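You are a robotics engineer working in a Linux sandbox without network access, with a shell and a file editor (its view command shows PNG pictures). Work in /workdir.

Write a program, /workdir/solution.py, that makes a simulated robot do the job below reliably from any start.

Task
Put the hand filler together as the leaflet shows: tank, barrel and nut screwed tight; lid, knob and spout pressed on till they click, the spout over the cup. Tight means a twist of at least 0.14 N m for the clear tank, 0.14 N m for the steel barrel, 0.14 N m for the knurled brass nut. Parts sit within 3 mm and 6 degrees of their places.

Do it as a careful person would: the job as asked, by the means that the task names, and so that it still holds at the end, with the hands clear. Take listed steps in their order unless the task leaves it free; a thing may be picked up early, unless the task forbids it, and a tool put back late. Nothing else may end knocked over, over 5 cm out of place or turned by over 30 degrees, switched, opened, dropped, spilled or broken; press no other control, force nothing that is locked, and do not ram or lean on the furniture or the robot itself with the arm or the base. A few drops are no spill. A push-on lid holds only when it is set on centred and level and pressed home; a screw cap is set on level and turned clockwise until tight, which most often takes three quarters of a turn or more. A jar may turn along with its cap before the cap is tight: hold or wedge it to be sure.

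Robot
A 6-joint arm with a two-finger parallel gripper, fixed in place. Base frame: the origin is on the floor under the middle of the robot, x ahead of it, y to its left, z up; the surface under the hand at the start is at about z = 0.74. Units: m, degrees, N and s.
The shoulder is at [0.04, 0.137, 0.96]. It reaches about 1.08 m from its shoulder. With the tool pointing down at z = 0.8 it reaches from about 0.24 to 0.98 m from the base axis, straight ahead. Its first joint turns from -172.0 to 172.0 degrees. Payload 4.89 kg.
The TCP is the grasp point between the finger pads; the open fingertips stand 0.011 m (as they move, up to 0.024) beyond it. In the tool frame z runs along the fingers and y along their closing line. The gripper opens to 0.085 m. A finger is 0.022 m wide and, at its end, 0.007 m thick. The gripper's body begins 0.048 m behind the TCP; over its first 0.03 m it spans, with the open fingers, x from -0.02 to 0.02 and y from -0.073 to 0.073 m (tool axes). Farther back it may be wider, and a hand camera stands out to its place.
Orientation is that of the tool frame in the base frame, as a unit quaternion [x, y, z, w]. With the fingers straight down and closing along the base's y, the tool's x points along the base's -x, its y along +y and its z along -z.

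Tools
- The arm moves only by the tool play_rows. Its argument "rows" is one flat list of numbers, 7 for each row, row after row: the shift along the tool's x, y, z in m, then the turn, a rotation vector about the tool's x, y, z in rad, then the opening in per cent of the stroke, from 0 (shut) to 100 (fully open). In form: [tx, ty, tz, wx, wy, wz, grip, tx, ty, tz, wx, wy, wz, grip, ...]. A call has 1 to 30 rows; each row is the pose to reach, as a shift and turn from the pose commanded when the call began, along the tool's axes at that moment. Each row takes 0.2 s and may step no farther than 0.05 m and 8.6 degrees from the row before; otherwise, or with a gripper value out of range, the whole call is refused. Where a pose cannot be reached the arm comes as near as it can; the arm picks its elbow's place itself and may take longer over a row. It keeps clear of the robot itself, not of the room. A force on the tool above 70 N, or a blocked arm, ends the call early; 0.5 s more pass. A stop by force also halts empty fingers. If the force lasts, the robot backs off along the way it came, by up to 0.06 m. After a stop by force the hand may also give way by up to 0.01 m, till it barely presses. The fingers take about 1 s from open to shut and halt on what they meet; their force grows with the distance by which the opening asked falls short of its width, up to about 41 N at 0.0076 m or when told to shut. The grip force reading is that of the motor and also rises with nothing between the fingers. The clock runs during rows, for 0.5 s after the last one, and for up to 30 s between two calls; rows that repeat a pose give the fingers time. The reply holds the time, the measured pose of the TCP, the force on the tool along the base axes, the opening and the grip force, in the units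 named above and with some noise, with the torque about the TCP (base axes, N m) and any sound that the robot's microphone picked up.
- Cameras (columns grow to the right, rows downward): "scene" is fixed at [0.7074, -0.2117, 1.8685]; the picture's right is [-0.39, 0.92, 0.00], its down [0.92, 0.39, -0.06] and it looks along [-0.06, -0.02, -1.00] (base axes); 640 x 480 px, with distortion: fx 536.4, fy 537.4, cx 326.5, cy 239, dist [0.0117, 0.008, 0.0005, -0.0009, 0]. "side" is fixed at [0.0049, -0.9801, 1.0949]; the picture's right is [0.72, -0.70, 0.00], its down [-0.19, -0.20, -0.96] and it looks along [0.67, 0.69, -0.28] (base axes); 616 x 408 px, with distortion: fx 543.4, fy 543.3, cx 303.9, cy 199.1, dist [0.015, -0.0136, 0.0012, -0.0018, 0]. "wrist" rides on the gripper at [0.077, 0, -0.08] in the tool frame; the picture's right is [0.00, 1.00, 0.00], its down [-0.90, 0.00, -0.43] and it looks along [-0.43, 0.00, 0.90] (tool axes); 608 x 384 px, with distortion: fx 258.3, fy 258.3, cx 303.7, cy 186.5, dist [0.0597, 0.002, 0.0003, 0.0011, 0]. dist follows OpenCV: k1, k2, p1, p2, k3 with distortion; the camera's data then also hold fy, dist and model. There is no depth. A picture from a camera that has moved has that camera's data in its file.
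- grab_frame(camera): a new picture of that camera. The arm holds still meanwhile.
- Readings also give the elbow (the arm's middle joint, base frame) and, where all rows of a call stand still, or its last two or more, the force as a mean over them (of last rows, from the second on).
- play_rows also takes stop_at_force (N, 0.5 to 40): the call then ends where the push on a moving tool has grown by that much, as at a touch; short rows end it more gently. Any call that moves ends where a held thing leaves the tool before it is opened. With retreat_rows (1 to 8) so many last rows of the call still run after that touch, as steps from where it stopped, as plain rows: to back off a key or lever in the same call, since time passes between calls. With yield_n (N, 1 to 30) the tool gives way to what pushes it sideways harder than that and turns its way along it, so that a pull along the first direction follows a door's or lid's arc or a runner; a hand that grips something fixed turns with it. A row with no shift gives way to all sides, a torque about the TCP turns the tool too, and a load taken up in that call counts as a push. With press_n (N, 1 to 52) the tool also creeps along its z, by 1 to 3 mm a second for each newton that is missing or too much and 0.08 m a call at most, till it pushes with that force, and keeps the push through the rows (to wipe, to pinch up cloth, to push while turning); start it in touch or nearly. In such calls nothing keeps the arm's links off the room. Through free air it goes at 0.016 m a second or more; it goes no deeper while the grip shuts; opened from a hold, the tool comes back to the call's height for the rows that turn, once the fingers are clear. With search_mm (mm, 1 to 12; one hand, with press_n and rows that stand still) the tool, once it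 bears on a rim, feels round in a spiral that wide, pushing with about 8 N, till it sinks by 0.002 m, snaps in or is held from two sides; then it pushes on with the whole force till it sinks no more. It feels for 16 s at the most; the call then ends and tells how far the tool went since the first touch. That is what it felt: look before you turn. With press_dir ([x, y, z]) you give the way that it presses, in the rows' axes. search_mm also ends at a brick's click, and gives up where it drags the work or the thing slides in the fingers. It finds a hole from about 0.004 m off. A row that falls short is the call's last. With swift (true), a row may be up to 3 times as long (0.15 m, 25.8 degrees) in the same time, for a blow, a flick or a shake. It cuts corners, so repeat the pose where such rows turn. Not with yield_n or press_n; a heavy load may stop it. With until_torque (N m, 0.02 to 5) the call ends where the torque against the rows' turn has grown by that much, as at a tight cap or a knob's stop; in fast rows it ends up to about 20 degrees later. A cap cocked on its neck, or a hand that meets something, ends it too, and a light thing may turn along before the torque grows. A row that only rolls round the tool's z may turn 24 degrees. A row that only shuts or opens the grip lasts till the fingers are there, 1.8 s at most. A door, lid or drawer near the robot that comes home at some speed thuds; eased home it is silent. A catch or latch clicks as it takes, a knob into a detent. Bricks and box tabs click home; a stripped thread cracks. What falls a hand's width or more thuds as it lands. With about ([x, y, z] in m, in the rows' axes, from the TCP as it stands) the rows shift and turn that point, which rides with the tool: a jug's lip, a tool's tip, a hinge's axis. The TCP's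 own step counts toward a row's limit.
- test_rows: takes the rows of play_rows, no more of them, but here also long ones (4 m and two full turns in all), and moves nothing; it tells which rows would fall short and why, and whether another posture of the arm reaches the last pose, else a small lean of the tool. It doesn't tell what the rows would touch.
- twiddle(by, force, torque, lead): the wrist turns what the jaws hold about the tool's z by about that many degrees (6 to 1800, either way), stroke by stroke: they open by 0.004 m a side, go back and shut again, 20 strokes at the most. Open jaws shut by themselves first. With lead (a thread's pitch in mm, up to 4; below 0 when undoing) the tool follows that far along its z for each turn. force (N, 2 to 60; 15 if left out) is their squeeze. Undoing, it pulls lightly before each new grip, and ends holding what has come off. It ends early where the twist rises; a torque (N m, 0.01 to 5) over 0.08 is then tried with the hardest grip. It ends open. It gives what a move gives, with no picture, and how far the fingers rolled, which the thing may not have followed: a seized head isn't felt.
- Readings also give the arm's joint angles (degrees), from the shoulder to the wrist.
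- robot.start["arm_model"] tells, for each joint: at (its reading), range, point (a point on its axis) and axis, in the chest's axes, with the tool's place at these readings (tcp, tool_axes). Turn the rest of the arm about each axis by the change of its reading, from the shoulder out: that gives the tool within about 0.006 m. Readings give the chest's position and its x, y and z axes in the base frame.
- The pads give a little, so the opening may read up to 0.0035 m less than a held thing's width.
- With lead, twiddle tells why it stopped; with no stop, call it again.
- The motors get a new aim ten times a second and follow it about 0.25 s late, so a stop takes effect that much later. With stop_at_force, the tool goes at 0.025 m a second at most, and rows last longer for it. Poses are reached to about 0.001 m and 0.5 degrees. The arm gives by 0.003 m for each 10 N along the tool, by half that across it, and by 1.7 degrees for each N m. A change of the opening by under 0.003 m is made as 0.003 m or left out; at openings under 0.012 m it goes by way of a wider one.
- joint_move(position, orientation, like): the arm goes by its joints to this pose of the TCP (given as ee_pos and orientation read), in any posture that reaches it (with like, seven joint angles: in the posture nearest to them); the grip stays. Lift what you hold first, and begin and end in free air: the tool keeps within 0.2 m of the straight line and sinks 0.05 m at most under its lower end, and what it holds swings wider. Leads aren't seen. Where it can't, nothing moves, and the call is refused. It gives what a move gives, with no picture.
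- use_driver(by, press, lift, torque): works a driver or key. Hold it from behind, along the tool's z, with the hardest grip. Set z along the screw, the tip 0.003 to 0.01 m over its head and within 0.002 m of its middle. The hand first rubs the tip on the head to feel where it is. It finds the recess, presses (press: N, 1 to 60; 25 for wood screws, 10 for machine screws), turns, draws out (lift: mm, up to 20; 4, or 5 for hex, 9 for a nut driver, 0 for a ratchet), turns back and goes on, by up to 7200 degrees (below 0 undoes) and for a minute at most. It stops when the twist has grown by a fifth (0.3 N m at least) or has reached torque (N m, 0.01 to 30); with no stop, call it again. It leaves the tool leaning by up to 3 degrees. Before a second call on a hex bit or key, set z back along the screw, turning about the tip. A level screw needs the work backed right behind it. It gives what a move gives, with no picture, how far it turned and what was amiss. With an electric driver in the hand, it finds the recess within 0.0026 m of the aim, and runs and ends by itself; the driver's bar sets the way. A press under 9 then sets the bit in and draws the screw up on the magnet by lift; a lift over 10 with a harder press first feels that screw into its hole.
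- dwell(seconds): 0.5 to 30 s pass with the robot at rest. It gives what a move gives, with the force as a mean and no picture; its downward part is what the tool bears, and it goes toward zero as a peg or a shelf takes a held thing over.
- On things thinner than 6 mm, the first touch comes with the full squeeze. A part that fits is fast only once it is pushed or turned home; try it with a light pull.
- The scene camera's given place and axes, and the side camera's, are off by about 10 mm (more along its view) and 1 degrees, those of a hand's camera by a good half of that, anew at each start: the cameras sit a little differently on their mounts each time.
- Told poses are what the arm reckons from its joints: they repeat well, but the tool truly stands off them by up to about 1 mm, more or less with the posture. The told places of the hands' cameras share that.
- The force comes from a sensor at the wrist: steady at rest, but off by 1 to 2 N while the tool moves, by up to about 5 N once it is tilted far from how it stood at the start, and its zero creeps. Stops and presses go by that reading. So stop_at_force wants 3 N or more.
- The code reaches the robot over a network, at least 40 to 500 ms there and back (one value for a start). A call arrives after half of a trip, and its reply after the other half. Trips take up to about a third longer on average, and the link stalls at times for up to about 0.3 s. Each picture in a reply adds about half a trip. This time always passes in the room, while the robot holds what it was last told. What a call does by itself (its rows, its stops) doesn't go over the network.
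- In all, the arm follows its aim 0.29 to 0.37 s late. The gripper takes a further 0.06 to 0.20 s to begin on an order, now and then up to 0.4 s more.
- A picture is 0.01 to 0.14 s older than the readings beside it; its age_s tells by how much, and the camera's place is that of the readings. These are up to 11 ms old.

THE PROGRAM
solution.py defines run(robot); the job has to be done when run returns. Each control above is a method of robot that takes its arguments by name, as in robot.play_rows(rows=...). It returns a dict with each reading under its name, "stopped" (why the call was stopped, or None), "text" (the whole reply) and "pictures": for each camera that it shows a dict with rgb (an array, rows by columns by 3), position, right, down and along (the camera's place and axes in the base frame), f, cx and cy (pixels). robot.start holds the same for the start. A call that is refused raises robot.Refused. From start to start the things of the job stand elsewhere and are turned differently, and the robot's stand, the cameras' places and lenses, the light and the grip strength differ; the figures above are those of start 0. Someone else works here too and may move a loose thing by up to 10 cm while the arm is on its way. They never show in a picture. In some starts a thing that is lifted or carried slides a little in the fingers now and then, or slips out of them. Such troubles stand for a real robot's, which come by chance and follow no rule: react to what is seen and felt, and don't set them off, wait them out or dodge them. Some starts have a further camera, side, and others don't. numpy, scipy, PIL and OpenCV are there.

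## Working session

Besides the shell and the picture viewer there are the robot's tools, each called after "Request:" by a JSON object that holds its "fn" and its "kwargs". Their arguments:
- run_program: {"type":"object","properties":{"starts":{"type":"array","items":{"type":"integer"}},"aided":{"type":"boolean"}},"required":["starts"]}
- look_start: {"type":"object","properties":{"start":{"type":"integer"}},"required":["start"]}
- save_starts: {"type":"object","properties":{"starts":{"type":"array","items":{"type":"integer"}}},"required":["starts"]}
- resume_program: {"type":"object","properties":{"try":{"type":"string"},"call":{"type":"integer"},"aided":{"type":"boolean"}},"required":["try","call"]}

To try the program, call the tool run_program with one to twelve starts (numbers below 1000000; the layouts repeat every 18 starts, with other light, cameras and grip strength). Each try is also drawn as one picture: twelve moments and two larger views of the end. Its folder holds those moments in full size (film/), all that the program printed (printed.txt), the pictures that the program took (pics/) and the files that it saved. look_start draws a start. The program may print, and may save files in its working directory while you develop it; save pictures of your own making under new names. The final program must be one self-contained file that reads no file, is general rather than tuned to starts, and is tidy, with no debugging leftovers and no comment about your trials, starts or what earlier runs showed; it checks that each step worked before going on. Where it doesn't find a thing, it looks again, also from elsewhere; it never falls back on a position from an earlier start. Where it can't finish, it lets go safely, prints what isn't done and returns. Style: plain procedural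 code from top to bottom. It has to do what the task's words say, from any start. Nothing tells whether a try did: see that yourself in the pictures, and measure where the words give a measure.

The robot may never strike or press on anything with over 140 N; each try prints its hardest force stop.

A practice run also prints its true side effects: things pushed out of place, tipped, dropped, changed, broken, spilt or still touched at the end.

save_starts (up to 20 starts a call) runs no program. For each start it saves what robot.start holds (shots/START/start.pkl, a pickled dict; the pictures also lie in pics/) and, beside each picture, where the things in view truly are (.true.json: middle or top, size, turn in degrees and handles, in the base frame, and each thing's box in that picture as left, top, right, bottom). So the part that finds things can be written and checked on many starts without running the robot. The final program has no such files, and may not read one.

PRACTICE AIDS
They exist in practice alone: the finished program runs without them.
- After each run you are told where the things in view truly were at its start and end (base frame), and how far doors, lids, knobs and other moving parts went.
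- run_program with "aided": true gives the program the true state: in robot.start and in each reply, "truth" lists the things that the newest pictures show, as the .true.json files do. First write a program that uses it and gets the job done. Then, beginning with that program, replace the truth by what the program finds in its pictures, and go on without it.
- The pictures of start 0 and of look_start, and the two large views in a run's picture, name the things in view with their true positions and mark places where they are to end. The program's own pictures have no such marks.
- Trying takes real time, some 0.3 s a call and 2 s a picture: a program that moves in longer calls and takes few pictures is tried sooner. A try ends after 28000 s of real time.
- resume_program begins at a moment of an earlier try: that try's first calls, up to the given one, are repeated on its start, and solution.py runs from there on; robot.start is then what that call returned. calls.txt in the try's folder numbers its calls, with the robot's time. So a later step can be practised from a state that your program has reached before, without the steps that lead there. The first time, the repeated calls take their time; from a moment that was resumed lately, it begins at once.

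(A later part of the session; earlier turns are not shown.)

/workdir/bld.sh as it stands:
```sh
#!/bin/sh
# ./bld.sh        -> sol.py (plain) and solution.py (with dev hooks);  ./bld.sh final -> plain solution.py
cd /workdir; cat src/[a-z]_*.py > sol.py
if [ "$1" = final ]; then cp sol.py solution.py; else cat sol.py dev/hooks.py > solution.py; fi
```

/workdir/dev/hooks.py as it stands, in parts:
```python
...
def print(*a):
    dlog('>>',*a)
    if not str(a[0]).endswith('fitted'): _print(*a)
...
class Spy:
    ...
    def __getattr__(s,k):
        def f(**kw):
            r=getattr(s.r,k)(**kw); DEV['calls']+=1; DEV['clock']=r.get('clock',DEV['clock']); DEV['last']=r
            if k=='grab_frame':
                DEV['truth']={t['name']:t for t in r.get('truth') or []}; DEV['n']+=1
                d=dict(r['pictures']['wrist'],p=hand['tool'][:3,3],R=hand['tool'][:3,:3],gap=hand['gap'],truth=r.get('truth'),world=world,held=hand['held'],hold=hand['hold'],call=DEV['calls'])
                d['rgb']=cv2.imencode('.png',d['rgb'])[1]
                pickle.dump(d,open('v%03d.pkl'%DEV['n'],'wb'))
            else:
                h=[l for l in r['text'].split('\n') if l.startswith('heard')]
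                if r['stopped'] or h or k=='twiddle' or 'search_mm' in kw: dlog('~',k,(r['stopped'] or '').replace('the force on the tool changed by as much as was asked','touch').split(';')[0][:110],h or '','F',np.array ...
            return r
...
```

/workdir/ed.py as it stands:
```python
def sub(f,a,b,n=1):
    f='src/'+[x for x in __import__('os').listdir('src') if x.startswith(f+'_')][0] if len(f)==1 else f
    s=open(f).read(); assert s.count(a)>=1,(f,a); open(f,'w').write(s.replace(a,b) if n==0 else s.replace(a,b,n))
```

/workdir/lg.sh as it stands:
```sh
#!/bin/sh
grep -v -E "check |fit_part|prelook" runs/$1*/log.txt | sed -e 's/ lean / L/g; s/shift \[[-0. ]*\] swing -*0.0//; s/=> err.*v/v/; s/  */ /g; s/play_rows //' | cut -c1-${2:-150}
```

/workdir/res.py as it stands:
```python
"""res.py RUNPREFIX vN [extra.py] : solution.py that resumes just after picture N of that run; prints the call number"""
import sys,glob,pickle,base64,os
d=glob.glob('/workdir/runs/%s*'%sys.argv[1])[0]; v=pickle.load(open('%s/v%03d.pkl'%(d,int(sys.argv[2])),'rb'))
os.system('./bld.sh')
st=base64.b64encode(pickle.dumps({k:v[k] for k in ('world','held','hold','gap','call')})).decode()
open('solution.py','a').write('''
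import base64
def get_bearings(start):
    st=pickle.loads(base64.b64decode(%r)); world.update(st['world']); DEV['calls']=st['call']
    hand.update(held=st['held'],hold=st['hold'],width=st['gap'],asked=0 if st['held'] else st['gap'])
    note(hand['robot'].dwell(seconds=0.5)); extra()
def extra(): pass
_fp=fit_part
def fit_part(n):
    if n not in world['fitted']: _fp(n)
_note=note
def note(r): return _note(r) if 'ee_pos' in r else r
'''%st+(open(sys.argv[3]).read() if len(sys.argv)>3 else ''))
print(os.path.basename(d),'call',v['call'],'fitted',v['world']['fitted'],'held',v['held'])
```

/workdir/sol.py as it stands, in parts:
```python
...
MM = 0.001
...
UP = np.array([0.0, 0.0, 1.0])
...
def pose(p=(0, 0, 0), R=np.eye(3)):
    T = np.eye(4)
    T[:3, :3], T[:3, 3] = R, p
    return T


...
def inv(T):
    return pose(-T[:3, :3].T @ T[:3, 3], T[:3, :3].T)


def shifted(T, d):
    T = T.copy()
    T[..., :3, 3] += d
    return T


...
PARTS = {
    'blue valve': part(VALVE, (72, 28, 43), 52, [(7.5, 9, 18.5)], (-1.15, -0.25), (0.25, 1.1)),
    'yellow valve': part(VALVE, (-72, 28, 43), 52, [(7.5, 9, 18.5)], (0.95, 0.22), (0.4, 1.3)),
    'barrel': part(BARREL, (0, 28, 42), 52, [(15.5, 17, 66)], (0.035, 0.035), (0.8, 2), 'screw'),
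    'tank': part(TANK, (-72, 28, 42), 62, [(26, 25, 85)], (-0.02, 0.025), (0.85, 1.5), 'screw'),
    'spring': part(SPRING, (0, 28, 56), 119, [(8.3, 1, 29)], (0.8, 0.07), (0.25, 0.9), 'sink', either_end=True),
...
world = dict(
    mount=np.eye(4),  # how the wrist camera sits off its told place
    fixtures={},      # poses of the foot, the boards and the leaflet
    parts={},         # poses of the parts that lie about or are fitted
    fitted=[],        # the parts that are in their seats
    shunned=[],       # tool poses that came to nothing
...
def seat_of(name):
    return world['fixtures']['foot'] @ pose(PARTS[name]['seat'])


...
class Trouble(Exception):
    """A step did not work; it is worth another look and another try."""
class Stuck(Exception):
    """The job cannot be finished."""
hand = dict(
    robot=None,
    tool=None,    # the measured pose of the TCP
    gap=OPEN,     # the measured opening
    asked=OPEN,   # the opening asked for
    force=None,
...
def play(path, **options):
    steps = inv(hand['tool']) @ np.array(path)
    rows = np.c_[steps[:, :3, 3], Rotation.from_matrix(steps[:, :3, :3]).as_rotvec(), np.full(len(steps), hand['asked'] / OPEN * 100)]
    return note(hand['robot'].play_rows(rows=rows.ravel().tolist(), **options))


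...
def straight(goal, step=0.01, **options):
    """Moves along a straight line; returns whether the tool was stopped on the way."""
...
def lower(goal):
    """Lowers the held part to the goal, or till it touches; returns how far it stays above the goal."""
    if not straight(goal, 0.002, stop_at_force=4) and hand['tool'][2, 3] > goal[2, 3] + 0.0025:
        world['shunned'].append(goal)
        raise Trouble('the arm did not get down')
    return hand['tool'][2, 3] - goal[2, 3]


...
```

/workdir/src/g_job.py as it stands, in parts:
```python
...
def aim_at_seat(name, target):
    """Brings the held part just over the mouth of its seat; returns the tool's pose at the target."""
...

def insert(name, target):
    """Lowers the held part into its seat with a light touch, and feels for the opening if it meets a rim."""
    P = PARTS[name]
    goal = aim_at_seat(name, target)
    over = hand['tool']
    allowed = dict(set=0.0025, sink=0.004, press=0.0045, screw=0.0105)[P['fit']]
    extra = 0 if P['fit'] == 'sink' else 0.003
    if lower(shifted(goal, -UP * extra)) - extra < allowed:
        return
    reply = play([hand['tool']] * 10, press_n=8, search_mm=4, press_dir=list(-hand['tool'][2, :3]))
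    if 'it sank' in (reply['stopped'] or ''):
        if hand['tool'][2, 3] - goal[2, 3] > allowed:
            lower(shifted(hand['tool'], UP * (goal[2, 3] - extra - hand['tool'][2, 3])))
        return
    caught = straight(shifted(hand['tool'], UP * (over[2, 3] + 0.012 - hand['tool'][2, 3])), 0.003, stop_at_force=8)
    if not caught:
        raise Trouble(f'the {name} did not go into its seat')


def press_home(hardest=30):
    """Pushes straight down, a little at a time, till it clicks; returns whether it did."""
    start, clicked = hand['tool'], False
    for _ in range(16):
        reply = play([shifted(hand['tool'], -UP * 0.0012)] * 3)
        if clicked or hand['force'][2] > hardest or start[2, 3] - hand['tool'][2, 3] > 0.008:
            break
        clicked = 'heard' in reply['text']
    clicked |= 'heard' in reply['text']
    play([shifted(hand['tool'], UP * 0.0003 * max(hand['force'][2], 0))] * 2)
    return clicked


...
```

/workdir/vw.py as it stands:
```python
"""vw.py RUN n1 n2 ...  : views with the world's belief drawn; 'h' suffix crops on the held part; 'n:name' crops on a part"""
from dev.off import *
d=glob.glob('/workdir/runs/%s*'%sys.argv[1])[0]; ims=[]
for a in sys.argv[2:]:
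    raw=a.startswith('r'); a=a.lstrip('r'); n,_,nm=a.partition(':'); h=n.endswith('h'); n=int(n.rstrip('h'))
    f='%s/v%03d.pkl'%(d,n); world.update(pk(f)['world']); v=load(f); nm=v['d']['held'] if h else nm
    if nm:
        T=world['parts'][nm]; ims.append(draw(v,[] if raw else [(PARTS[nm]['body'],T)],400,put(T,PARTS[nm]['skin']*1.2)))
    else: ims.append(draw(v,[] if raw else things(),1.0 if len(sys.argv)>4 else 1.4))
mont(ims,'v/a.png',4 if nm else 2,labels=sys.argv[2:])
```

View /workdir/runs/024_start5/film.png

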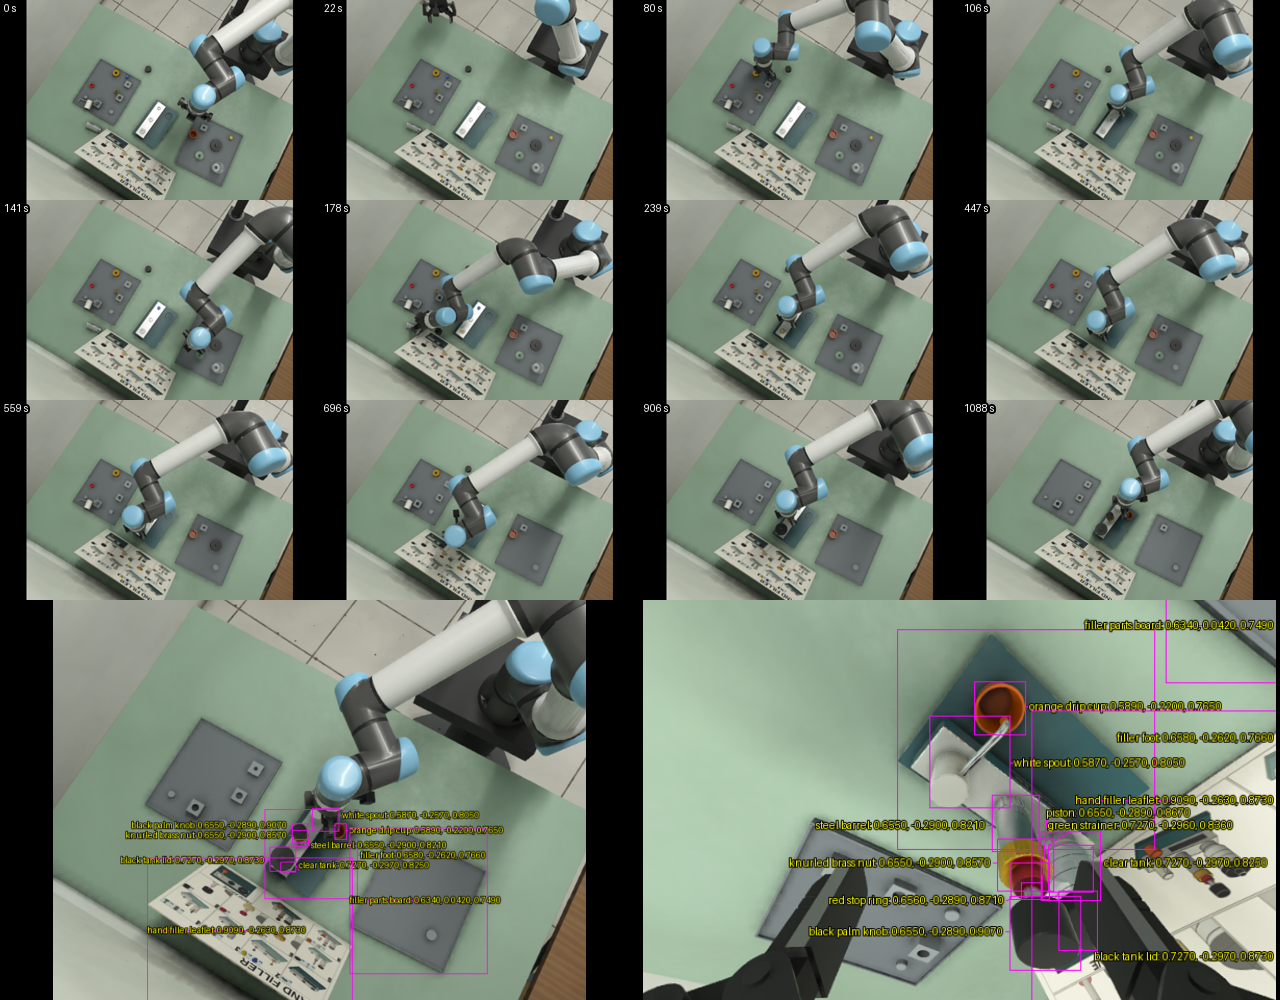

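```bash
cd /workdir && grep "check foot" runs/024_start5/log.txt | cut -c1-110 | head -8; cat > x.py <<'E'
def extra():
    name='strainer'; P=PARTS[name]
    A=world['parts'][name]=hand['tool']@inv(hand['hold'])
    goal=seat_of(name)@pose(R=(inv(seat_of(name))@A)[:3,:3])@hand['hold']
    def rep(tag,r=None): print(tag,(hand['tool'][:3,3]-goal[:3,3])*1000,'turn',np.degrees(Rotation.from_matrix(hand['tool'][:3,:3]@goal[:3,:3].T).as_rotvec()),'F',hand['force'],r and (r['stopped'] or '')[:60],r and r['clock'])
    for aside,kw in (((0,0),dict(press_n=4,yield_n=1.5)),((0,-1.5),dict(press_n=4,yield_n=1.5)),((0,1.5),dict(press_n=4,yield_n=1.5)),((0,4),dict(press_n=4,yield_n=1.5)),((3,1),dict(press_n=6,yield_n=1)),((-3,1),dict(press_n=6,yield_n=1))):
        g=shifted(goal,np.array([*aside,0])*MM)
        straight(shifted(hand['tool'],UP*(g[2,3]+0.068-hand['tool'][2,3])),0.005); straight(shifted(g,UP*0.066)); lower(shifted(g,UP*0.04)); rep('%s touch'%(aside,))
        r=play([hand['tool']]*12,**kw); rep('   yield',r)
    raise Stuck('test')
def recover(): pass
E
python res.py 024 9 x.py
```

```text
 151   505   check foot 0.67 shift [ 0.4 -0.1 -0. ] err [ 0.5 -0.6  0.7]
 157   516   check foot 0.56 shift [-0.2 -0.8  0.3] err [ 0.3 -1.5  1. ]
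 172   559   check foot 0.68 shift [0.2 0.7 0. ] err [ 0.5 -0.8  1.1]
 182   597   check foot 0.54 shift [ 0.5  0.4 -0.1] err [ 0.9 -0.4  1. ]
 195   630   check foot 0.68 shift [-0.6 -0.3 -0.2] err [ 0.3 -0.7  0.8]
 204   649   check foot 0.61 shift [ 0.1 -0.1 -0.5] err [ 0.4 -0.8  0.3]
 217   677   check foot 0.69 shift [0.3 0.1 0.2] err [ 0.6 -0.7  0.5]
 233   705   check foot 0.57 shift [-0.3  0.2  0. ] err [ 0.3 -0.5  0.5]
024_start5 call 172 fitted ['blue valve', 'yellow valve', 'barrel', 'tank', 'spring'] held strainer
```

Request:
{"fn": "resume_program", "kwargs": {"try": "024_start5", "call": 172}}

```text
start 5: the program ran to its end; ended at 611 s after 26 calls; force stops 0; side effects: fp strainer is still touched; picture: runs/025_start5/film.png
truly, at the start (base frame, m): filler foot middle [0.658, -0.262, 0.766], turned 174.0 degrees; yellow valve middle [0.531, 0.112, 0.755], turned 153.0 degrees; blue valve middle [0.513, -0.52, 0.755], turned 31.0 degrees; green strainer middle [0.688, 0.013, 0.776], turned -67.0 degrees; brass spring middle [0.612, -0.526, 0.761], turned -70.0 degrees; piston middle [0.718, -0.575, 0.789], turned -90.0 degrees; red stop ring middle [0.647, -0.661, 0.752], turned -11.0 degrees; orange drip cup middle [0.612, -0.066, 0.764], turned 144.0 degrees; clear tank middle [0.701, 0.111, 0.788], turned -87.0 degrees; black tank lid middle [0.602, 0.064, 0.759], turned -72.0 degrees; steel barrel middle [0.831, -0.527, 0.756], turned 3.0 degrees; knurled brass nut middle [0.525, -0.583, 0.754], turned 83.0 degrees; black palm knob middle [0.418, -0.444, 0.751], turned 107.0 degrees; white spout middle [0.748, -0.642, 0.756], turned -81.0 degrees; filler parts board middle [0.634, 0.042, 0.749], turned -87.0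 degrees; hand filler leaflet middle [0.909, -0.263, 0.873], turned -92.0 degrees
truly, at the end (base frame, m): filler foot middle [0.658, -0.262, 0.766], turned 174.0 degrees; yellow valve middle [0.727, -0.297, 0.792], turned 123.0 degrees; blue valve middle [0.584, -0.282, 0.792], turned -9.0 degrees; green strainer middle [0.722, -0.296, 0.954], turned -93.0 degrees; brass spring middle [0.655, -0.29, 0.811], turned -40.0 degrees; piston middle [0.718, -0.575, 0.789], turned -90.0 degrees; red stop ring middle [0.647, -0.661, 0.752], turned -11.0 degrees; orange drip cup middle [0.612, -0.066, 0.764], turned 144.0 degrees; clear tank middle [0.727, -0.297, 0.825], turned 68.0 degrees; black tank lid middle [0.602, 0.064, 0.759], turned -72.0 degrees; steel barrel middle [0.655, -0.29, 0.821], turned -28.0 degrees; knurled brass nut middle [0.525, -0.583, 0.754], turned 83.0 degrees; black palm knob middle [0.418, -0.444, 0.751], turned 107.0 degrees; white spout middle [0.748, -0.642, 0.756], turned -81.0 degrees; hand filler leaflet middle [0.909, -0.263, 0.873], turned -92.0 degrees; filler fittings board middle [0.633, -0.575, 0.755], turned -90.0 degrees
(0, 0) touch [-0.1 -0.  40.5] turn [ 0. -0.  0.] F [-0.1 -0.3  0.9] None None
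   yield [-0.2 -0.1 32.7] turn [ 0. -0.  0.] F [ 0.3 -0.4  0.6]  568.7
(0, -1.5) touch [ 0.  -0.9 39.8] turn [0.1 0.1 0. ] F [-0.1  0.4  1.2] None None
   yield [-0.7 -0.7 32.9] turn [-0.  -0.1 -0. ] F [-0.1  1.1  0.2]  578.8
(0, 1.5) touch [ 0.2  0.8 56.9] turn [0.  0.1 0. ] F [ 0.4 -0.9 -0.5] None None
   yield [-0.2  0.7 46.5] turn [-0.2  0.1  0. ] F [ 0.3 -0.4  0.5]  587.5
(0, 4) touch [ 0.2  4.4 59.6] turn [-0.2  0.1  0. ] F [ 0.2 -0.5  1.1] None None
   yield [ 0.1  4.2 59.5] turn [ 0. -0.  0.] F [-0.4 -0.5  5.3]  595.2
(3, 1) touch [ 3.   0.9 59.3] turn [-0.1  0.1  0. ] F [-0.1  0.   1.2] None None
   yield [ 1.1  0.4 57.9] turn [ 0.3 -0.3 -0. ] F [-1.5  0.4  4.3]  602.5
(-3, 1) touch [-3.5  0.6 59.3] turn [-0.   0.3  0. ] F [0.1 0.2 0.5] None None
   yield [-2.7  0.3 59.4] turn [-0.1  0.1  0. ] F [1.  0.4 5.8]  609.7
Stopped: test. Not done: strainer, piston, lid, nut, ring, knob, cup, spout
END calls 198 clock 611.4 cpu 1 fitted 5
```

```bash
cd /workdir && python - <<'E'
s=open('src/g_job.py').read()
a=s.index('def insert'); b=s.index('def press_home')
s=s[:a]+'''def insert(name, target):
    """Lowers the held part into its seat with a light touch; where it meets a rim, it gives way and feels for the opening."""
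    P = PARTS[name]
    goal = aim_at_seat(name, target)
    over, down = hand['tool'], list(-hand['tool'][2, :3])
    allowed = dict(set=0.0025, sink=0.004, press=0.0045, screw=0.0105)[P['fit']]
    deepest = shifted(goal, -UP * 0.003 * (P['fit'] != 'sink'))
    inside = None
    for _ in range(6):
        lower(deepest)
        touch = hand['tool'][2, 3]
        if touch - goal[2, 3] < allowed:
            return
        play([hand['tool']] * 10, press_n=4, yield_n=1.5, press_dir=down)
        if touch - hand['tool'][2, 3] < 0.002:
            if inside is not None:
                break
            inside = 'it sank' in (play([hand['tool']] * 10, press_n=8, search_mm=4, press_dir=down)['stopped'] or '')
        if hand['tool'][2, 3] - goal[2, 3] < allowed:
            return
        deepest = shifted(hand['tool'], UP * (deepest[2, 3] - hand['tool'][2, 3]))
    if inside:
        return
    straight(shifted(hand['tool'], UP * 0.002))
    clear = shifted(hand['tool'], UP * (over[2, 3] + 0.012 - hand['tool'][2, 3]))
    if not straight(clear, 0.003, stop_at_force=8):
        raise Trouble(f'the {name} did not go into its seat')


'''+s[b:]
open('src/g_job.py','w').write(s)
from ed import sub
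sub('dev/hooks.py',"'search_mm' in kw:","'press_n' in kw:")
sub('dev/hooks.py',"""r.get('the tool went since the first touch','')""","""r.get('the tool went since the first touch',''),'z %.1f'%(r['ee_pos'][2]*1000) if 'press_n' in kw else ''""")
E
./bld.sh
```

```text
(no output)
```

Request:
{"fn": "run_program", "kwargs": {"starts": [108,109,110,111,114,115,120,121], "aided": true}}

```text
start 108: the program ran to its end; ended at 1191 s after 411 calls; force stops 0; side effects: none; picture: runs/026_start108/film.png
truly, at the start (base frame, m): filler foot middle [0.623, -0.283, 0.766], turned 134.0 degrees; yellow valve middle [0.535, 0.077, 0.749], turned 103.0 degrees; blue valve middle [0.597, -0.68, 0.755], turned 59.0 degrees; green strainer middle [0.771, -0.007, 0.776], turned -118.0 degrees; brass spring middle [0.835, -0.656, 0.765], turned 125.0 degrees; piston middle [0.782, -0.611, 0.789], turned -89.0 degrees; red stop ring middle [0.724, -0.499, 0.752], turned 24.0 degrees; orange drip cup middle [0.65, -0.05, 0.764], turned -21.0 degrees; clear tank middle [0.801, 0.116, 0.772], turned 137.0 degrees; black tank lid middle [0.652, 0.054, 0.759], turned -176.0 degrees; steel barrel middle [0.77, -0.575, 0.762], turned -69.0 degrees; knurled brass nut middle [0.499, -0.505, 0.748], turned 86.0 degrees; black palm knob middle [0.531, -0.721, 0.751], turned 30.0 degrees; white spout middle [0.687, -0.693, 0.756], turned -30.0 degrees
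truly, at the end (base frame, m): filler foot middle [0.623, -0.283, 0.766], turned 134.0 degrees; yellow valve middle [0.652, -0.354, 0.792], turned 67.0 degrees; blue valve middle [0.553, -0.251, 0.792], turned 77.0 degrees; green strainer middle [0.652, -0.354, 0.836], turned -152.0 degrees; brass spring middle [0.602, -0.302, 0.811], turned 130.0 degrees; piston middle [0.603, -0.303, 0.867], turned -96.0 degrees; red stop ring middle [0.603, -0.303, 0.871], turned 61.0 degrees; orange drip cup middle [0.598, -0.208, 0.765], turned -51.0 degrees; clear tank middle [0.653, -0.355, 0.825], turned -81.0 degrees; black tank lid middle [0.653, -0.355, 0.873], turned 141.0 degrees; steel barrel middle [0.603, -0.303, 0.821], turned 98.0 degrees; knurled brass nut middle [0.603, -0.303, 0.857], turned -70.0 degrees; black palm knob middle [0.603, -0.303, 0.907], turned 21.0 degrees; white spout middle [0.571, -0.233, 0.805], turned 134.0 degrees; filler parts board middle [0.696, 0.026, 0.749], turned -93.0 degrees; hand filler leaflet middle [0.956, -0.27, 0.873], turned -90.0 degrees
END calls 411 clock 1190.6 cpu 132 fitted 13

start 109: the program ran to its end; ended at 1367 s after 465 calls; force stops 0; side effects: none; picture: runs/026_start109/film.png
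truly, at the start (base frame, m): filler foot middle [0.305, 0.541, 0.766], turned 73.0 degrees; yellow valve middle [0.073, 0.425, 0.749], turned 112.0 degrees; blue valve middle [0.579, 0.424, 0.749], turned 87.0 degrees; green strainer middle [0.073, 0.684, 0.776], turned -42.0 degrees; brass spring middle [0.632, 0.577, 0.761], turned -126.0 degrees; piston middle [0.625, 0.668, 0.789], turned 0.0 degrees; red stop ring middle [0.512, 0.536, 0.752], turned 89.0 degrees; orange drip cup middle [0.104, 0.582, 0.764], turned -122.0 degrees; clear tank middle [-0.011, 0.768, 0.766], turned -92.0 degrees; black tank lid middle [0.015, 0.555, 0.759], turned 74.0 degrees; steel barrel middle [0.691, 0.697, 0.762], turned 169.0 degrees; knurled brass nut middle [0.648, 0.499, 0.754], turned 136.0 degrees; black palm knob middle [0.681, 0.371, 0.751], turned -110.0 degrees; white spout middle [0.747, 0.795, 0.75], turned 54.0 degrees
truly, at the end (base frame, m): filler foot middle [0.305, 0.541, 0.766], turned 73.0 degrees; yellow valve middle [0.258, 0.48, 0.792], turned 86.0 degrees; blue valve middle [0.3, 0.617, 0.792], turned 61.0 degrees; green strainer middle [0.257, 0.479, 0.836], turned -58.0 degrees; brass spring middle [0.278, 0.549, 0.811], turned -121.0 degrees; piston middle [0.279, 0.548, 0.867], turned 24.0 degrees; red stop ring middle [0.279, 0.549, 0.871], turned 144.0 degrees; orange drip cup middle [0.358, 0.6, 0.765], turned -122.0 degrees; clear tank middle [0.258, 0.48, 0.825], turned -114.0 degrees; black tank lid middle [0.258, 0.48, 0.873], turned 51.0 degrees; steel barrel middle [0.279, 0.549, 0.821], turned -132.0 degrees; knurled brass nut middle [0.279, 0.549, 0.857], turned -6.0 degrees; black palm knob middle [0.279, 0.548, 0.907], turned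 -71.0 degrees; white spout middle [0.747, 0.795, 0.75], turned 54.0 degrees; hand filler leaflet middle [0.266, 0.856, 0.873], turned -1.0 degrees; filler fittings board middle [0.625, 0.583, 0.755], turned 0.0 degrees
strainer: the fingers did not close on the strainer as they should
spout: there is no way to take the spout
spout: there is no way to take the spout
spout: there is no way to take the spout
spout: there is no way to take the spout
spout: there is no way to take the spout
spout: there is no way to take the spout
spout: there is no way to take the spout
spout: there is no way to take the spout
spout: there is no way to take the spout
spout: there is no way to take the spout
spout: there is no way to take the spout
spout: there is no way to take the spout
spout: there is no way to take the spout
spout: there is no way to take the spout
Stopped: the spout could not be fitted. Not done: spout
END calls 465 clock 1367.2 cpu 314 fitted 12

start 110: the program ran to its end; ended at 1524 s after 498 calls; force stops 0; side effects: none; picture: runs/026_start110/film.png
truly, at the start (base frame, m): filler foot middle [0.633, 0.504, 0.766], turned 88.0 degrees; yellow valve middle [0.385, 0.594, 0.755], turned 83.0 degrees; blue valve middle [0.684, 0.25, 0.755], turned -10.0 degrees; green strainer middle [0.532, 0.727, 0.776], turned 121.0 degrees; brass spring middle [0.968, 0.159, 0.755], turned 19.0 degrees; piston middle [0.887, 0.328, 0.789], turned -54.0 degrees; red stop ring middle [0.797, 0.247, 0.752], turned 4.0 degrees; orange drip cup middle [0.399, 0.872, 0.758], turned 135.0 degrees; clear tank middle [0.46, 0.809, 0.772], turned 33.0 degrees; black tank lid middle [0.423, 0.638, 0.759], turned 139.0 degrees; steel barrel middle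 [0.733, 0.335, 0.763], turned -156.0 degrees; knurled brass nut middle [0.722, 0.213, 0.754], turned -156.0 degrees; black palm knob middle [0.852, 0.044, 0.751], turned 21.0 degrees; white spout middle [0.903, 0.262, 0.756], turned 65.0 degrees
truly, at the end (base frame, m): filler foot middle [0.633, 0.503, 0.766], turned 88.0 degrees; yellow valve middle [0.601, 0.432, 0.792], turned -20.0 degrees; blue valve middle [0.608, 0.577, 0.792], turned 6.0 degrees; green strainer middle [0.601, 0.432, 0.836], turned 102.0 degrees; brass spring middle [0.605, 0.504, 0.811], turned 30.0 degrees; piston middle [0.605, 0.504, 0.867], turned -43.0 degrees; red stop ring middle [0.605, 0.504, 0.871], turned 20.0 degrees; orange drip cup middle [0.67, 0.575, 0.765], turned 88.0 degrees; clear tank middle [0.602, 0.433, 0.825], turned 28.0 degrees; black tank lid middle [0.602, 0.433, 0.873], turned 117.0 degrees; steel barrel middle [0.605, 0.505, 0.821], turned -20.0 degrees; knurled brass nut middle [0.605, 0.505, 0.857], turned 16.0 degrees; black palm knob middle [0.605, 0.504, 0.907], turned 51.0 degrees; white spout middle [0.633, 0.575, 0.805], turned 87.0 degrees; hand filler leaflet middle [0.77, 0.74, 0.873], turned -46.0 degrees; filler parts board middle [0.423, 0.684, 0.749], turned -45.0 degrees
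ring: the ring is not where it was
END calls 498 clock 1524.1 cpu 265 fitted 13

start 111: the program ran to its end; ended at 2146 s after 764 calls; force stops 0; side effects: none; picture: runs/026_start111/film.png
truly, at the start (base frame, m): filler foot middle [0.384, 0.563, 0.766], turned 107.0 degrees; yellow valve middle [0.098, 0.443, 0.753], turned -80.0 degrees; blue valve middle [0.565, 0.413, 0.749], turned 75.0 degrees; green strainer middle [0.055, 0.633, 0.776], turned -67.0 degrees; brass spring middle [0.562, 0.581, 0.761], turned -114.0 degrees; piston middle [0.673, 0.677, 0.789], turned -2.0 degrees; red stop ring middle [0.825, 0.659, 0.746], turned -35.0 degrees; orange drip cup middle [-0.031, 0.594, 0.764], turned -97.0 degrees; clear tank middle [0.022, 0.741, 0.766], turned -99.0 degrees; black tank lid middle [-0.001, 0.516, 0.759], turned 41.0 degrees; steel barrel middle [0.623, 0.698, 0.763], turned -73.0 degrees; knurled brass nut middle [0.65, 0.488, 0.754], turned 113.0 degrees; black palm knob middle [0.558, 0.34, 0.751], turned -38.0 degrees; white spout middle [0.755, 0.593, 0.756], turned -105.0 degrees
truly, at the end (base frame, m): 
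barrel: the barrel left the fingers
tank: the tank left the fingers
knob: the knob left the fingers
knob: the knob did not go into its seat
knob: the knob did not go into its seat
knob: the knob did not go into its seat
knob: the knob did not go into its seat
knob: the knob did not go into its seat
knob: the knob did not go into its seat
knob: the knob did not go into its seat
knob: the knob did not go into its seat
knob: the knob did not go into its seat
knob: the knob did not go into its seat
knob: the knob did not go into its seat
knob: the knob did not go into its seat
knob: the knob did not go into its seat
Stopped: the knob could not be fitted. Not done: knob, cup, spout
END calls 764 clock 2145.8 cpu 170 fitted 10

start 114: the program ran to its end; ended at 1039 s after 326 calls; force stops 0; side effects: none; picture: runs/026_start114/film.png
truly, at the start (base frame, m): filler foot middle [0.346, 0.666, 0.766], turned 88.0 degrees; yellow valve middle [0.145, 0.476, 0.749], turned 75.0 degrees; blue valve middle [0.627, 0.507, 0.755], turned 104.0 degrees; green strainer middle [0.159, 0.713, 0.776], turned -154.0 degrees; brass spring middle [0.77, 0.573, 0.754], turned 91.0 degrees; piston middle [0.675, 0.718, 0.789], turned 0.0 degrees; red stop ring middle [0.627, 0.59, 0.752], turned -42.0 degrees; orange drip cup middle [0.213, 0.636, 0.758], turned -67.0 degrees; clear tank middle [0.044, 0.709, 0.772], turned -92.0 degrees; black tank lid middle [0.034, 0.596, 0.759], turned -23.0 degrees; steel barrel middle [0.673, 0.641, 0.762], turned -27.0 degrees; knurled brass nut middle [0.7, 0.45, 0.748], turned 24.0 degrees; black palm knob middle [0.538, 0.45, 0.751], turned 94.0 degrees; white spout middle [0.731, 0.616, 0.756], turned -84.0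 degrees
truly, at the end (base frame, m): filler foot middle [0.344, 0.665, 0.766], turned 88.0 degrees; yellow valve middle [0.315, 0.593, 0.792], turned 45.0 degrees; blue valve middle [0.319, 0.738, 0.792], turned 137.0 degrees; green strainer middle [0.315, 0.593, 0.836], turned -162.0 degrees; brass spring middle [0.316, 0.666, 0.811], turned 107.0 degrees; piston middle [0.316, 0.666, 0.867], turned 15.0 degrees; red stop ring middle [0.627, 0.59, 0.752], turned -42.0 degrees; orange drip cup middle [0.213, 0.636, 0.758], turned -67.0 degrees; clear tank middle [0.314, 0.594, 0.825], turned 39.0 degrees; black tank lid middle [0.034, 0.596, 0.759], turned -23.0 degrees; steel barrel middle [0.316, 0.666, 0.821], turned 70.0 degrees; knurled brass nut middle [0.7, 0.45, 0.748], turned 24.0 degrees; black palm knob middle [0.538, 0.45, 0.751], turned 94.0 degrees; white spout middle [0.731, 0.616, 0.756], turned -84.0 degrees; hand filler leaflet middle [0.328, 0.915, 0.873], turned -4.0 degrees; filler parts board middle [0.065, 0.633, 0.749], turned 0.0 degrees
piston: there is no way to take the piston
piston: there is no way to take the piston
piston: there is no way to take the piston
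piston: there is no way to take the piston
piston: there is no way to take the piston
piston: there is no way to take the piston
piston: there is no way to take the piston
piston: there is no way to take the piston
piston: there is no way to take the piston
piston: there is no way to take the piston
piston: there is no way to take the piston
piston: there is no way to take the piston
piston: there is no way to take the piston
Stopped: the piston could not be fitted. Not done: piston, lid, nut, ring, knob, cup, spout
END calls 326 clock 1038.8 cpu 195 fitted 6

start 115: the program ran to its end; ended at 369 s after 141 calls; force stops 0; side effects: none; picture: runs/026_start115/film.png
truly, at the start (base frame, m): filler foot middle [0.699, -0.339, 0.766], turned -8.0 degrees; yellow valve middle [0.597, -0.205, 0.749], turned 112.0 degrees; blue valve middle [0.574, -0.712, 0.755], turned 72.0 degrees; green strainer middle [0.666, -0.078, 0.776], turned -133.0 degrees; brass spring middle [0.741, -0.589, 0.755], turned -3.0 degrees; piston middle [0.741, -0.7, 0.789], turned -101.0 degrees; red stop ring middle [0.675, -0.652, 0.752], turned 9.0 degrees; orange drip cup middle [0.805, -0.212, 0.758], turned -2.0 degrees; clear tank middle [0.709, 0.074, 0.772], turned -106.0 degrees; black tank lid middle [0.622, 0.005, 0.759], turned 42.0 degrees; steel barrel middle [0.84, -0.683, 0.756], turned -110.0 degrees; knurled brass nut middle [0.562, -0.556, 0.755], turned 120.0 degrees; black palm knob middle [0.529, -0.754, 0.757], turned -159.0 degrees; white spout middle [0.625, -0.769, 0.758], turned -94.0 degrees
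truly, at the end (base frame, m): filler foot middle [0.699, -0.339, 0.766], turned -8.0 degrees; yellow valve middle [0.632, -0.302, 0.792], turned 112.0 degrees; blue valve middle [0.774, -0.321, 0.792], turned 99.0 degrees; green strainer middle [0.666, -0.078, 0.776], turned -133.0 degrees; brass spring middle [0.741, -0.589, 0.755], turned -3.0 degrees; piston middle [0.741, -0.7, 0.789], turned -101.0 degrees; red stop ring middle [0.675, -0.652, 0.752], turned 9.0 degrees; orange drip cup middle [0.805, -0.212, 0.758], turned -2.0 degrees; clear tank middle [0.709, 0.074, 0.772], turned -106.0 degrees; black tank lid middle [0.622, 0.005, 0.759], turned 42.0 degrees; steel barrel middle [0.867, -0.694, 0.756], turned -22.0 degrees; knurled brass nut middle [0.562, -0.556, 0.755], turned 121.0 degrees; black palm knob middle [0.529, -0.754, 0.757], turned -159.0 degrees; white spout middle [0.625, -0.769, 0.758], turned -94.0 degrees; filler fittings board middle [0.657, -0.683, 0.755], turned -101.0 degrees; hand filler leaflet middle [0.983, -0.377, 0.873], turned -91.0 degrees
barrel: the barrel left the fingers
barrel: there is no way to take the barrel
barrel: there is no way to take the barrel
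barrel: there is no way to take the barrel
barrel: there is no way to take the barrel
barrel: there is no way to take the barrel
barrel: there is no way to take the barrel
barrel: there is no way to take the barrel
barrel: there is no way to take the barrel
barrel: there is no way to take the barrel
barrel: there is no way to take the barrel
barrel: there is no way to take the barrel
barrel: there is no way to take the barrel
barrel: there is no way to take the barrel
Stopped: the barrel could not be fitted. Not done: barrel, tank, spring, strainer, piston, lid, nut, ring, knob, cup, spout
END calls 141 clock 368.8 cpu 104 fitted 2

start 120: the program ran to its end; ended at 1370 s after 473 calls; force stops 0; side effects: none; picture: runs/026_start120/film.png
truly, at the start (base frame, m): filler foot middle [0.603, -0.198, 0.766], turned -73.0 degrees; yellow valve middle [0.481, 0.019, 0.755], turned 178.0 degrees; blue valve middle [0.359, -0.545, 0.749], turned 17.0 degrees; green strainer middle [0.656, -0.002, 0.776], turned -146.0 degrees; brass spring middle [0.752, -0.486, 0.762], turned -18.0 degrees; piston middle [0.718, -0.475, 0.789], turned -90.0 degrees; red stop ring middle [0.762, -0.33, 0.746], turned -112.0 degrees; orange drip cup middle [0.585, 0.11, 0.764], turned -77.0 degrees; clear tank middle [0.812, 0.074, 0.765], turned -6.0 degrees; black tank lid middle [0.584, 0.18, 0.759], turned -102.0 degrees; steel barrel middle [0.743, -0.388, 0.761], turned -145.0 degrees; knurled brass nut middle [0.529, -0.451, 0.754], turned 125.0 degrees; black palm knob middle [0.529, -0.578, 0.757], turned 162.0 degrees; white spout middle [0.627, -0.541, 0.756], turned 7.0 degrees
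truly, at the end (base frame, m): filler foot middle [0.603, -0.198, 0.766], turned -73.0 degrees; yellow valve middle [0.609, -0.121, 0.792], turned 164.0 degrees; blue valve middle [0.65, -0.259, 0.792], turned 63.0 degrees; green strainer middle [0.609, -0.12, 0.836], turned -156.0 degrees; brass spring middle [0.629, -0.19, 0.811], turned 112.0 degrees; piston middle [0.629, -0.19, 0.867], turned -65.0 degrees; red stop ring middle [0.63, -0.19, 0.871], turned -48.0 degrees; orange drip cup middle [0.591, -0.277, 0.765], turned -122.0 degrees; clear tank middle [0.609, -0.121, 0.825], turned -30.0 degrees; black tank lid middle [0.609, -0.121, 0.873], turned -139.0 degrees; steel barrel middle [0.63, -0.19, 0.821], turned -71.0 degrees; knurled brass nut middle [0.63, -0.19, 0.857], turned -17.0 degrees; black palm knob middle [0.629, -0.19, 0.907], turned -136.0 degrees; white spout middle [0.626, -0.265, 0.805], turned -74.0 degrees; filler fittings board middle [0.633, -0.475, 0.755], turned -90.0 degrees; hand filler leaflet middle [0.913, -0.149, 0.873], turned -93.0 degrees
barrel: the barrel left the fingers
spring: the spring is not where it was
spout: the spout left the fingers
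END calls 473 clock 1370.1 cpu 161 fitted 13

start 121: the program ran to its end; ended at 1309 s after 508 calls; force stops 0; side effects: none; picture: runs/026_start121/film.png
truly, at the start (base frame, m): filler foot middle [0.697, 0.271, 0.766], turned -58.0 degrees; yellow valve middle [0.349, 0.47, 0.755], turned -43.0 degrees; blue valve middle [0.957, -0.094, 0.755], turned -132.0 degrees; green strainer middle [0.633, 0.477, 0.776], turned -21.0 degrees; brass spring middle [0.969, 0.054, 0.761], turned 18.0 degrees; piston middle [0.985, 0.101, 0.789], turned -45.0 degrees; red stop ring middle [0.846, 0.065, 0.752], turned 109.0 degrees; orange drip cup middle [0.529, 0.479, 0.764], turned 108.0 degrees; clear tank middle [0.6, 0.592, 0.766], turned 39.0 degrees; black tank lid middle [0.435, 0.465, 0.759], turned 140.0 degrees; steel barrel middle [0.976, -0.028, 0.762], turned 125.0 degrees; knurled brass nut middle [0.781, -0.181, 0.748], turned 21.0 degrees; black palm knob middle [0.907, -0.054, 0.757], turned -101.0 degrees; white spout middle [1.058, 0.005, 0.756], turned -42.0 degrees; filler parts board middle [0.492, 0.464, 0.749], turned -43.0 degrees
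truly, at the end (base frame, m): filler foot middle [0.697, 0.271, 0.766], turned -57.0 degrees; yellow valve middle [0.681, 0.347, 0.792], turned 30.0 degrees; blue valve middle [0.759, 0.225, 0.792], turned -118.0 degrees; green strainer middle [0.681, 0.347, 0.836], turned -35.0 degrees; brass spring middle [0.721, 0.286, 0.811], turned 16.0 degrees; piston middle [0.721, 0.287, 0.867], turned -31.0 degrees; red stop ring middle [0.721, 0.286, 0.871], turned 93.0 degrees; orange drip cup middle [0.707, 0.192, 0.765], turned -122.0 degrees; clear tank middle [0.682, 0.347, 0.825], turned -8.0 degrees; black tank lid middle [0.682, 0.347, 0.873], turned 123.0 degrees; steel barrel middle [0.72, 0.286, 0.821], turned -151.0 degrees; knurled brass nut middle [0.72, 0.286, 0.857], turned -117.0 degrees; black palm knob middle [0.721, 0.287, 0.907], turned -57.0 degrees; white spout middle [0.739, 0.21, 0.805], turned -53.0 degrees; hand filler leaflet middle [0.95, 0.409, 0.873], turned -44.0 degrees; filler fittings board middle [0.925, 0.041, 0.755], turned -45.0 degrees
yellow valve: the fingers did not close on the yellow valve as they should
knob: the knob left the fingers
knob: the knob left the fingers
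cup: the cup left the fingers
END calls 508 clock 1308.7 cpu 162 fitted 13
```

```bash
cd /workdir; echo 109; ./lg.sh 026_start109 | grep -A8 -E "cup: fitted"; ./lg.sh 026_start109 | grep -B5 -A3 "did not close"; echo 114;  ./lg.sh 026_start114 | grep -A16 -E "strainer: fitted"; echo 115; ./lg.sh 026_start115 | grep -A12 -E "yellow valve: fitted"; echo 111; ./lg.sh 026_start111 | grep -A32 -E "ring: fitted" | tail -32
```

```text
109
 395 1135 >> cup: fitted
 399 1147 study -> spout 0.21 err [-457.1 2. -0.6] L90/90 v120 
 399 1147 study -> spout 0.19 err [-535.6 -32.4 11.8] L178/90 v120 
 399 1147 study -> spout 0.21 err [-421.6 -13.4 33.6] L90/90 v120 
 399 1147 plan_fitting -> None 
 399 1147 plan_standing -> None 
 399 1147 >> spout: there is no way to take the spout
 404 1167 study -> spout 0.22 err [-421.2 -13.5 32.7] L90/90 v122 
 404 1167 study -> spout 0.18 err [-524. -4. 24.7] L90/90 v122 
 211 657 spring_inside -> True 
 211 657 locate -> off seat 0.6 0.3 0.0 
 211 657 >> spring: fitted
 215 667 study -> strainer 0.39 err [ 0.4 -1. 1.2] L1/0 v73 
 215 667 plan_fitting -> merit 6.6 slant 0 tilt 1>0 side 7.5 tipz 51.0 r 0.68 tgt L0 
 222 682 >> strainer: the fingers did not close on the strainer as they should
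 227 691 study -> strainer 0.00 err [52.4 40.1 0.4] L134/0 v76 
 227 691 study -> strainer 0.42 err [0.7 0.2 0.9] L1/0 v76 
 231 702 study -> strainer 0.41 err [ 0.5 -0.2 2.9] L1/0 v78 
114
 231 741 >> strainer: fitted
 235 752 study -> piston 0.32 err [ 0.7 -1.5 1.1] L0/0 v69 
 235 752 plan_fitting -> merit 12.2 slant 12 tilt 12>12 side 7.5 tipz 54.5 r 0.94 tgt L0 
 241 767 pick -> gap 11.9 F [ 0.6 -0.7 -1.5] 
 244 775 hold False [0.34, 0.41, 0.45, 0.41, 0.35] err [ 0.2 -0.7 1.4] L0/0 v71
 246 782 ~ stopped in row 22: touch F [ 1.1 -0.8 0.4] gap 11.9 
 246 782 lower -> left 4.1 F [ 1.1 -0.8 0.4] 
 253 796 study -> piston 0.21 err [ 0.1 -0.2 1.4] L0/0 v73 
 253 796 study -> piston 0.29 err [ -7. -0.5 -43.5] L0/0 v73 
 253 796 study -> piston 0.27 err [ -7. 0.5 -43.4] L0/0 v73 
 258 815 study -> piston 0.24 err [ -9.3 -0.7 -46.7] L166/0 v75 
 258 815 locate -> off seat 9.8 -47.3 166.3 (9s)
 258 815 plan_fitting -> None 
 258 815 plan_standing -> None 
 258 815 >> piston: there is no way to take the piston
 262 826 study -> piston 0.32 err [ -2.1 -2.1 -46.4] L180/2 v77 
 262 826 locate -> off seat 3.8 -47.0 180.0 
115
 71 166 >> yellow valve: fitted
 76 184 study -> barrel 0.37 err [-1.4 0.7 1.2] L90/91 v28 
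 76 184 plan_fitting -> None 
 76 184 plan_standing -> merit -0.8 slant 90 tilt 30>1 side 3.0 tipz 37.2 r 1.02 tgt L91 
 82 196 ~ stopped in row 5: the held thing left the tool F [0.6 1.4 0. ] gap 0.0 
 82 196 >> barrel: the barrel left the fingers
 88 210 study -> barrel 0.02 err [-20.4 2.9 38.8] L31/91 v31 
 88 210 study -> barrel 0.39 err [-1. 0.7 1.4] L90/91 v31 
 88 210 study -> barrel 0.10 err [ 30.2 143.8 -4. ] L90/91 v31 
 92 224 study -> barrel 0.32 err [-0.9 1.5 1.2] L91/91 v33 
 92 224 plan_fitting -> None 
 92 224 plan_standing -> None 
 92 224 >> barrel: there is no way to take the barrel
111
 387 1135 study -> knob 0.58 err [ 0.1 -0.2 0.4] L0/0 v107 
 387 1135 plan_fitting -> merit 10.7 slant 0 tilt 0>0 side 7.5 tipz 4.4 r 0.60 tgt L0 
 393 1148 pick -> gap 34.0 F [-0.3 -0.7 -0.6] 
 394 1151 ~ stopped in row 12: the held thing left the tool ['heard: thud'] F [ 0.1 -1.4 0.2] gap 0.0 
 394 1151 >> knob: the knob left the fingers
 399 1160 study -> knob 0.00 err [-121.4 6.7 221.3] L128/180 v110 
 399 1160 study -> knob 0.47 err [ 0.6 0.1 -0.2] L1/180 v110 
 403 1170 study -> knob 0.49 err [-0.5 0.1 1.7] L1/180 v112 
 403 1170 plan_fitting -> merit 9.9 slant 0 tilt 1>0 side 7.5 tipz 4.4 r 0.69 tgt L0 
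 409 1182 pick -> gap 34.0 F [-0.1 -1.5 -0.7] 
 412 1190 hold False [0.09, 0.39, 0.32, 0.35, 0.31] err [ 0.2 0.6 -0.6] L0/179 v114
 414 1193 ~ stopped in row 5: touch F [ 0.5 -0.9 1.9] gap 34.0 
 414 1193 lower -> left 15.2 F [ 0.5 -0.9 1.9] 
 415 1196 ~ F [ 0.3 -0.8 3.5] gap 34.0 z 935.9
 416 1213 ~ F [-0.2 1.1 7.8] gap 33.6 [0.0004, -0.0005, -0.0006] z 935.2
 417 1215 ~ stopped in row 3: touch F [ 0.3 -0.3 1.3] gap 33.6 
 417 1215 lower -> left 14.4 F [ 0.3 -0.3 1.3] 
 418 1217 ~ F [0.2 0.3 4.3] gap 33.6 z 935.3
 420 1221 >> knob: the knob did not go into its seat
 423 1228 hold False [0.07, 0.43, 0.32, 0.34, 0.38] err [-0.1 -0.6 -0.2] L0/179 v115
 425 1232 ~ stopped in row 6: touch F [ 0.4 -0.9 1. ] gap 33.6 
 425 1232 lower -> left 5.4 F [ 0.4 -0.9 1. ] 
 431 1243 study -> knob 0.49 err [-0.4 0.1 2. ] L2/180 v117 
 431 1243 plan_fitting -> merit 9.7 slant 0 tilt 2>0 side 7.5 tipz 4.4 r 0.54 tgt L0 
 437 1258 pick -> gap 33.1 F [-0.3 -1.1 -1. ] 
 440 1266 hold False [0.07, 0.36, 0.31, 0.47, 0.25] err [0.1 0.2 0.3] L0/178 v119
 442 1269 ~ stopped in row 5: touch F [ 0.1 -1.1 0.5] gap 33.1 
 442 1269 lower -> left 15.5 F [ 0.1 -1.1 0.5] 
 443 1272 ~ F [ 0. -1.2 4.1] gap 33.1 z 936.1
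 444 1289 ~ F [0.3 1.6 7.3] gap 32.9 [0.0002, -0.0012, -0.0001] z 935.9
 445 1290 ~ stopped in row 3: touch F [ 0.3 -1. 1.8] gap 32.9 
 445 1290 lower -> left 15.2 F [ 0.3 -1. 1.8] 
```

```bash
cd /workdir && python - <<'E'
import re,glob,numpy as np
for f in sorted(glob.glob('runs/026*/log.txt')):
    name=None; L=open(f).read().split('\n')
    for i,l in enumerate(L):
        if 'fit_part' in l: name=l.split('fit_part')[1].strip()
        m=re.search(r'hold .*?err \[(.*?)\] lean (\d+)/(\d+) => .* (v\d+)',l)
        if m:
            e=np.array(m[1].split(),float); dl=abs(int(m[2])-int(m[3]))
            if (np.abs(e).max()>2.8 or dl>4) and dl<170: print(f[14:17],name,e,m[2],m[3],m[4],'|',' '.join(x.split('->')[1][:11] for x in L[i+1:i+4] if 'lower' in x))
E
python vw.py 026_start111 r111:knob r112:knob r116:knob r117:knob r106:knob r107:knob r114h r119h
```

```text
108 spring [-1.1  0.2 -4.4] 1 0 v50 |  left 2.0 F
114 tank [-1.1 -0.5  2.9] 0 0 v44 |  left 8.6 F
121 cup [-1.4  0.7 -0.6] 0 5 v115 |  left 6.5 F
```

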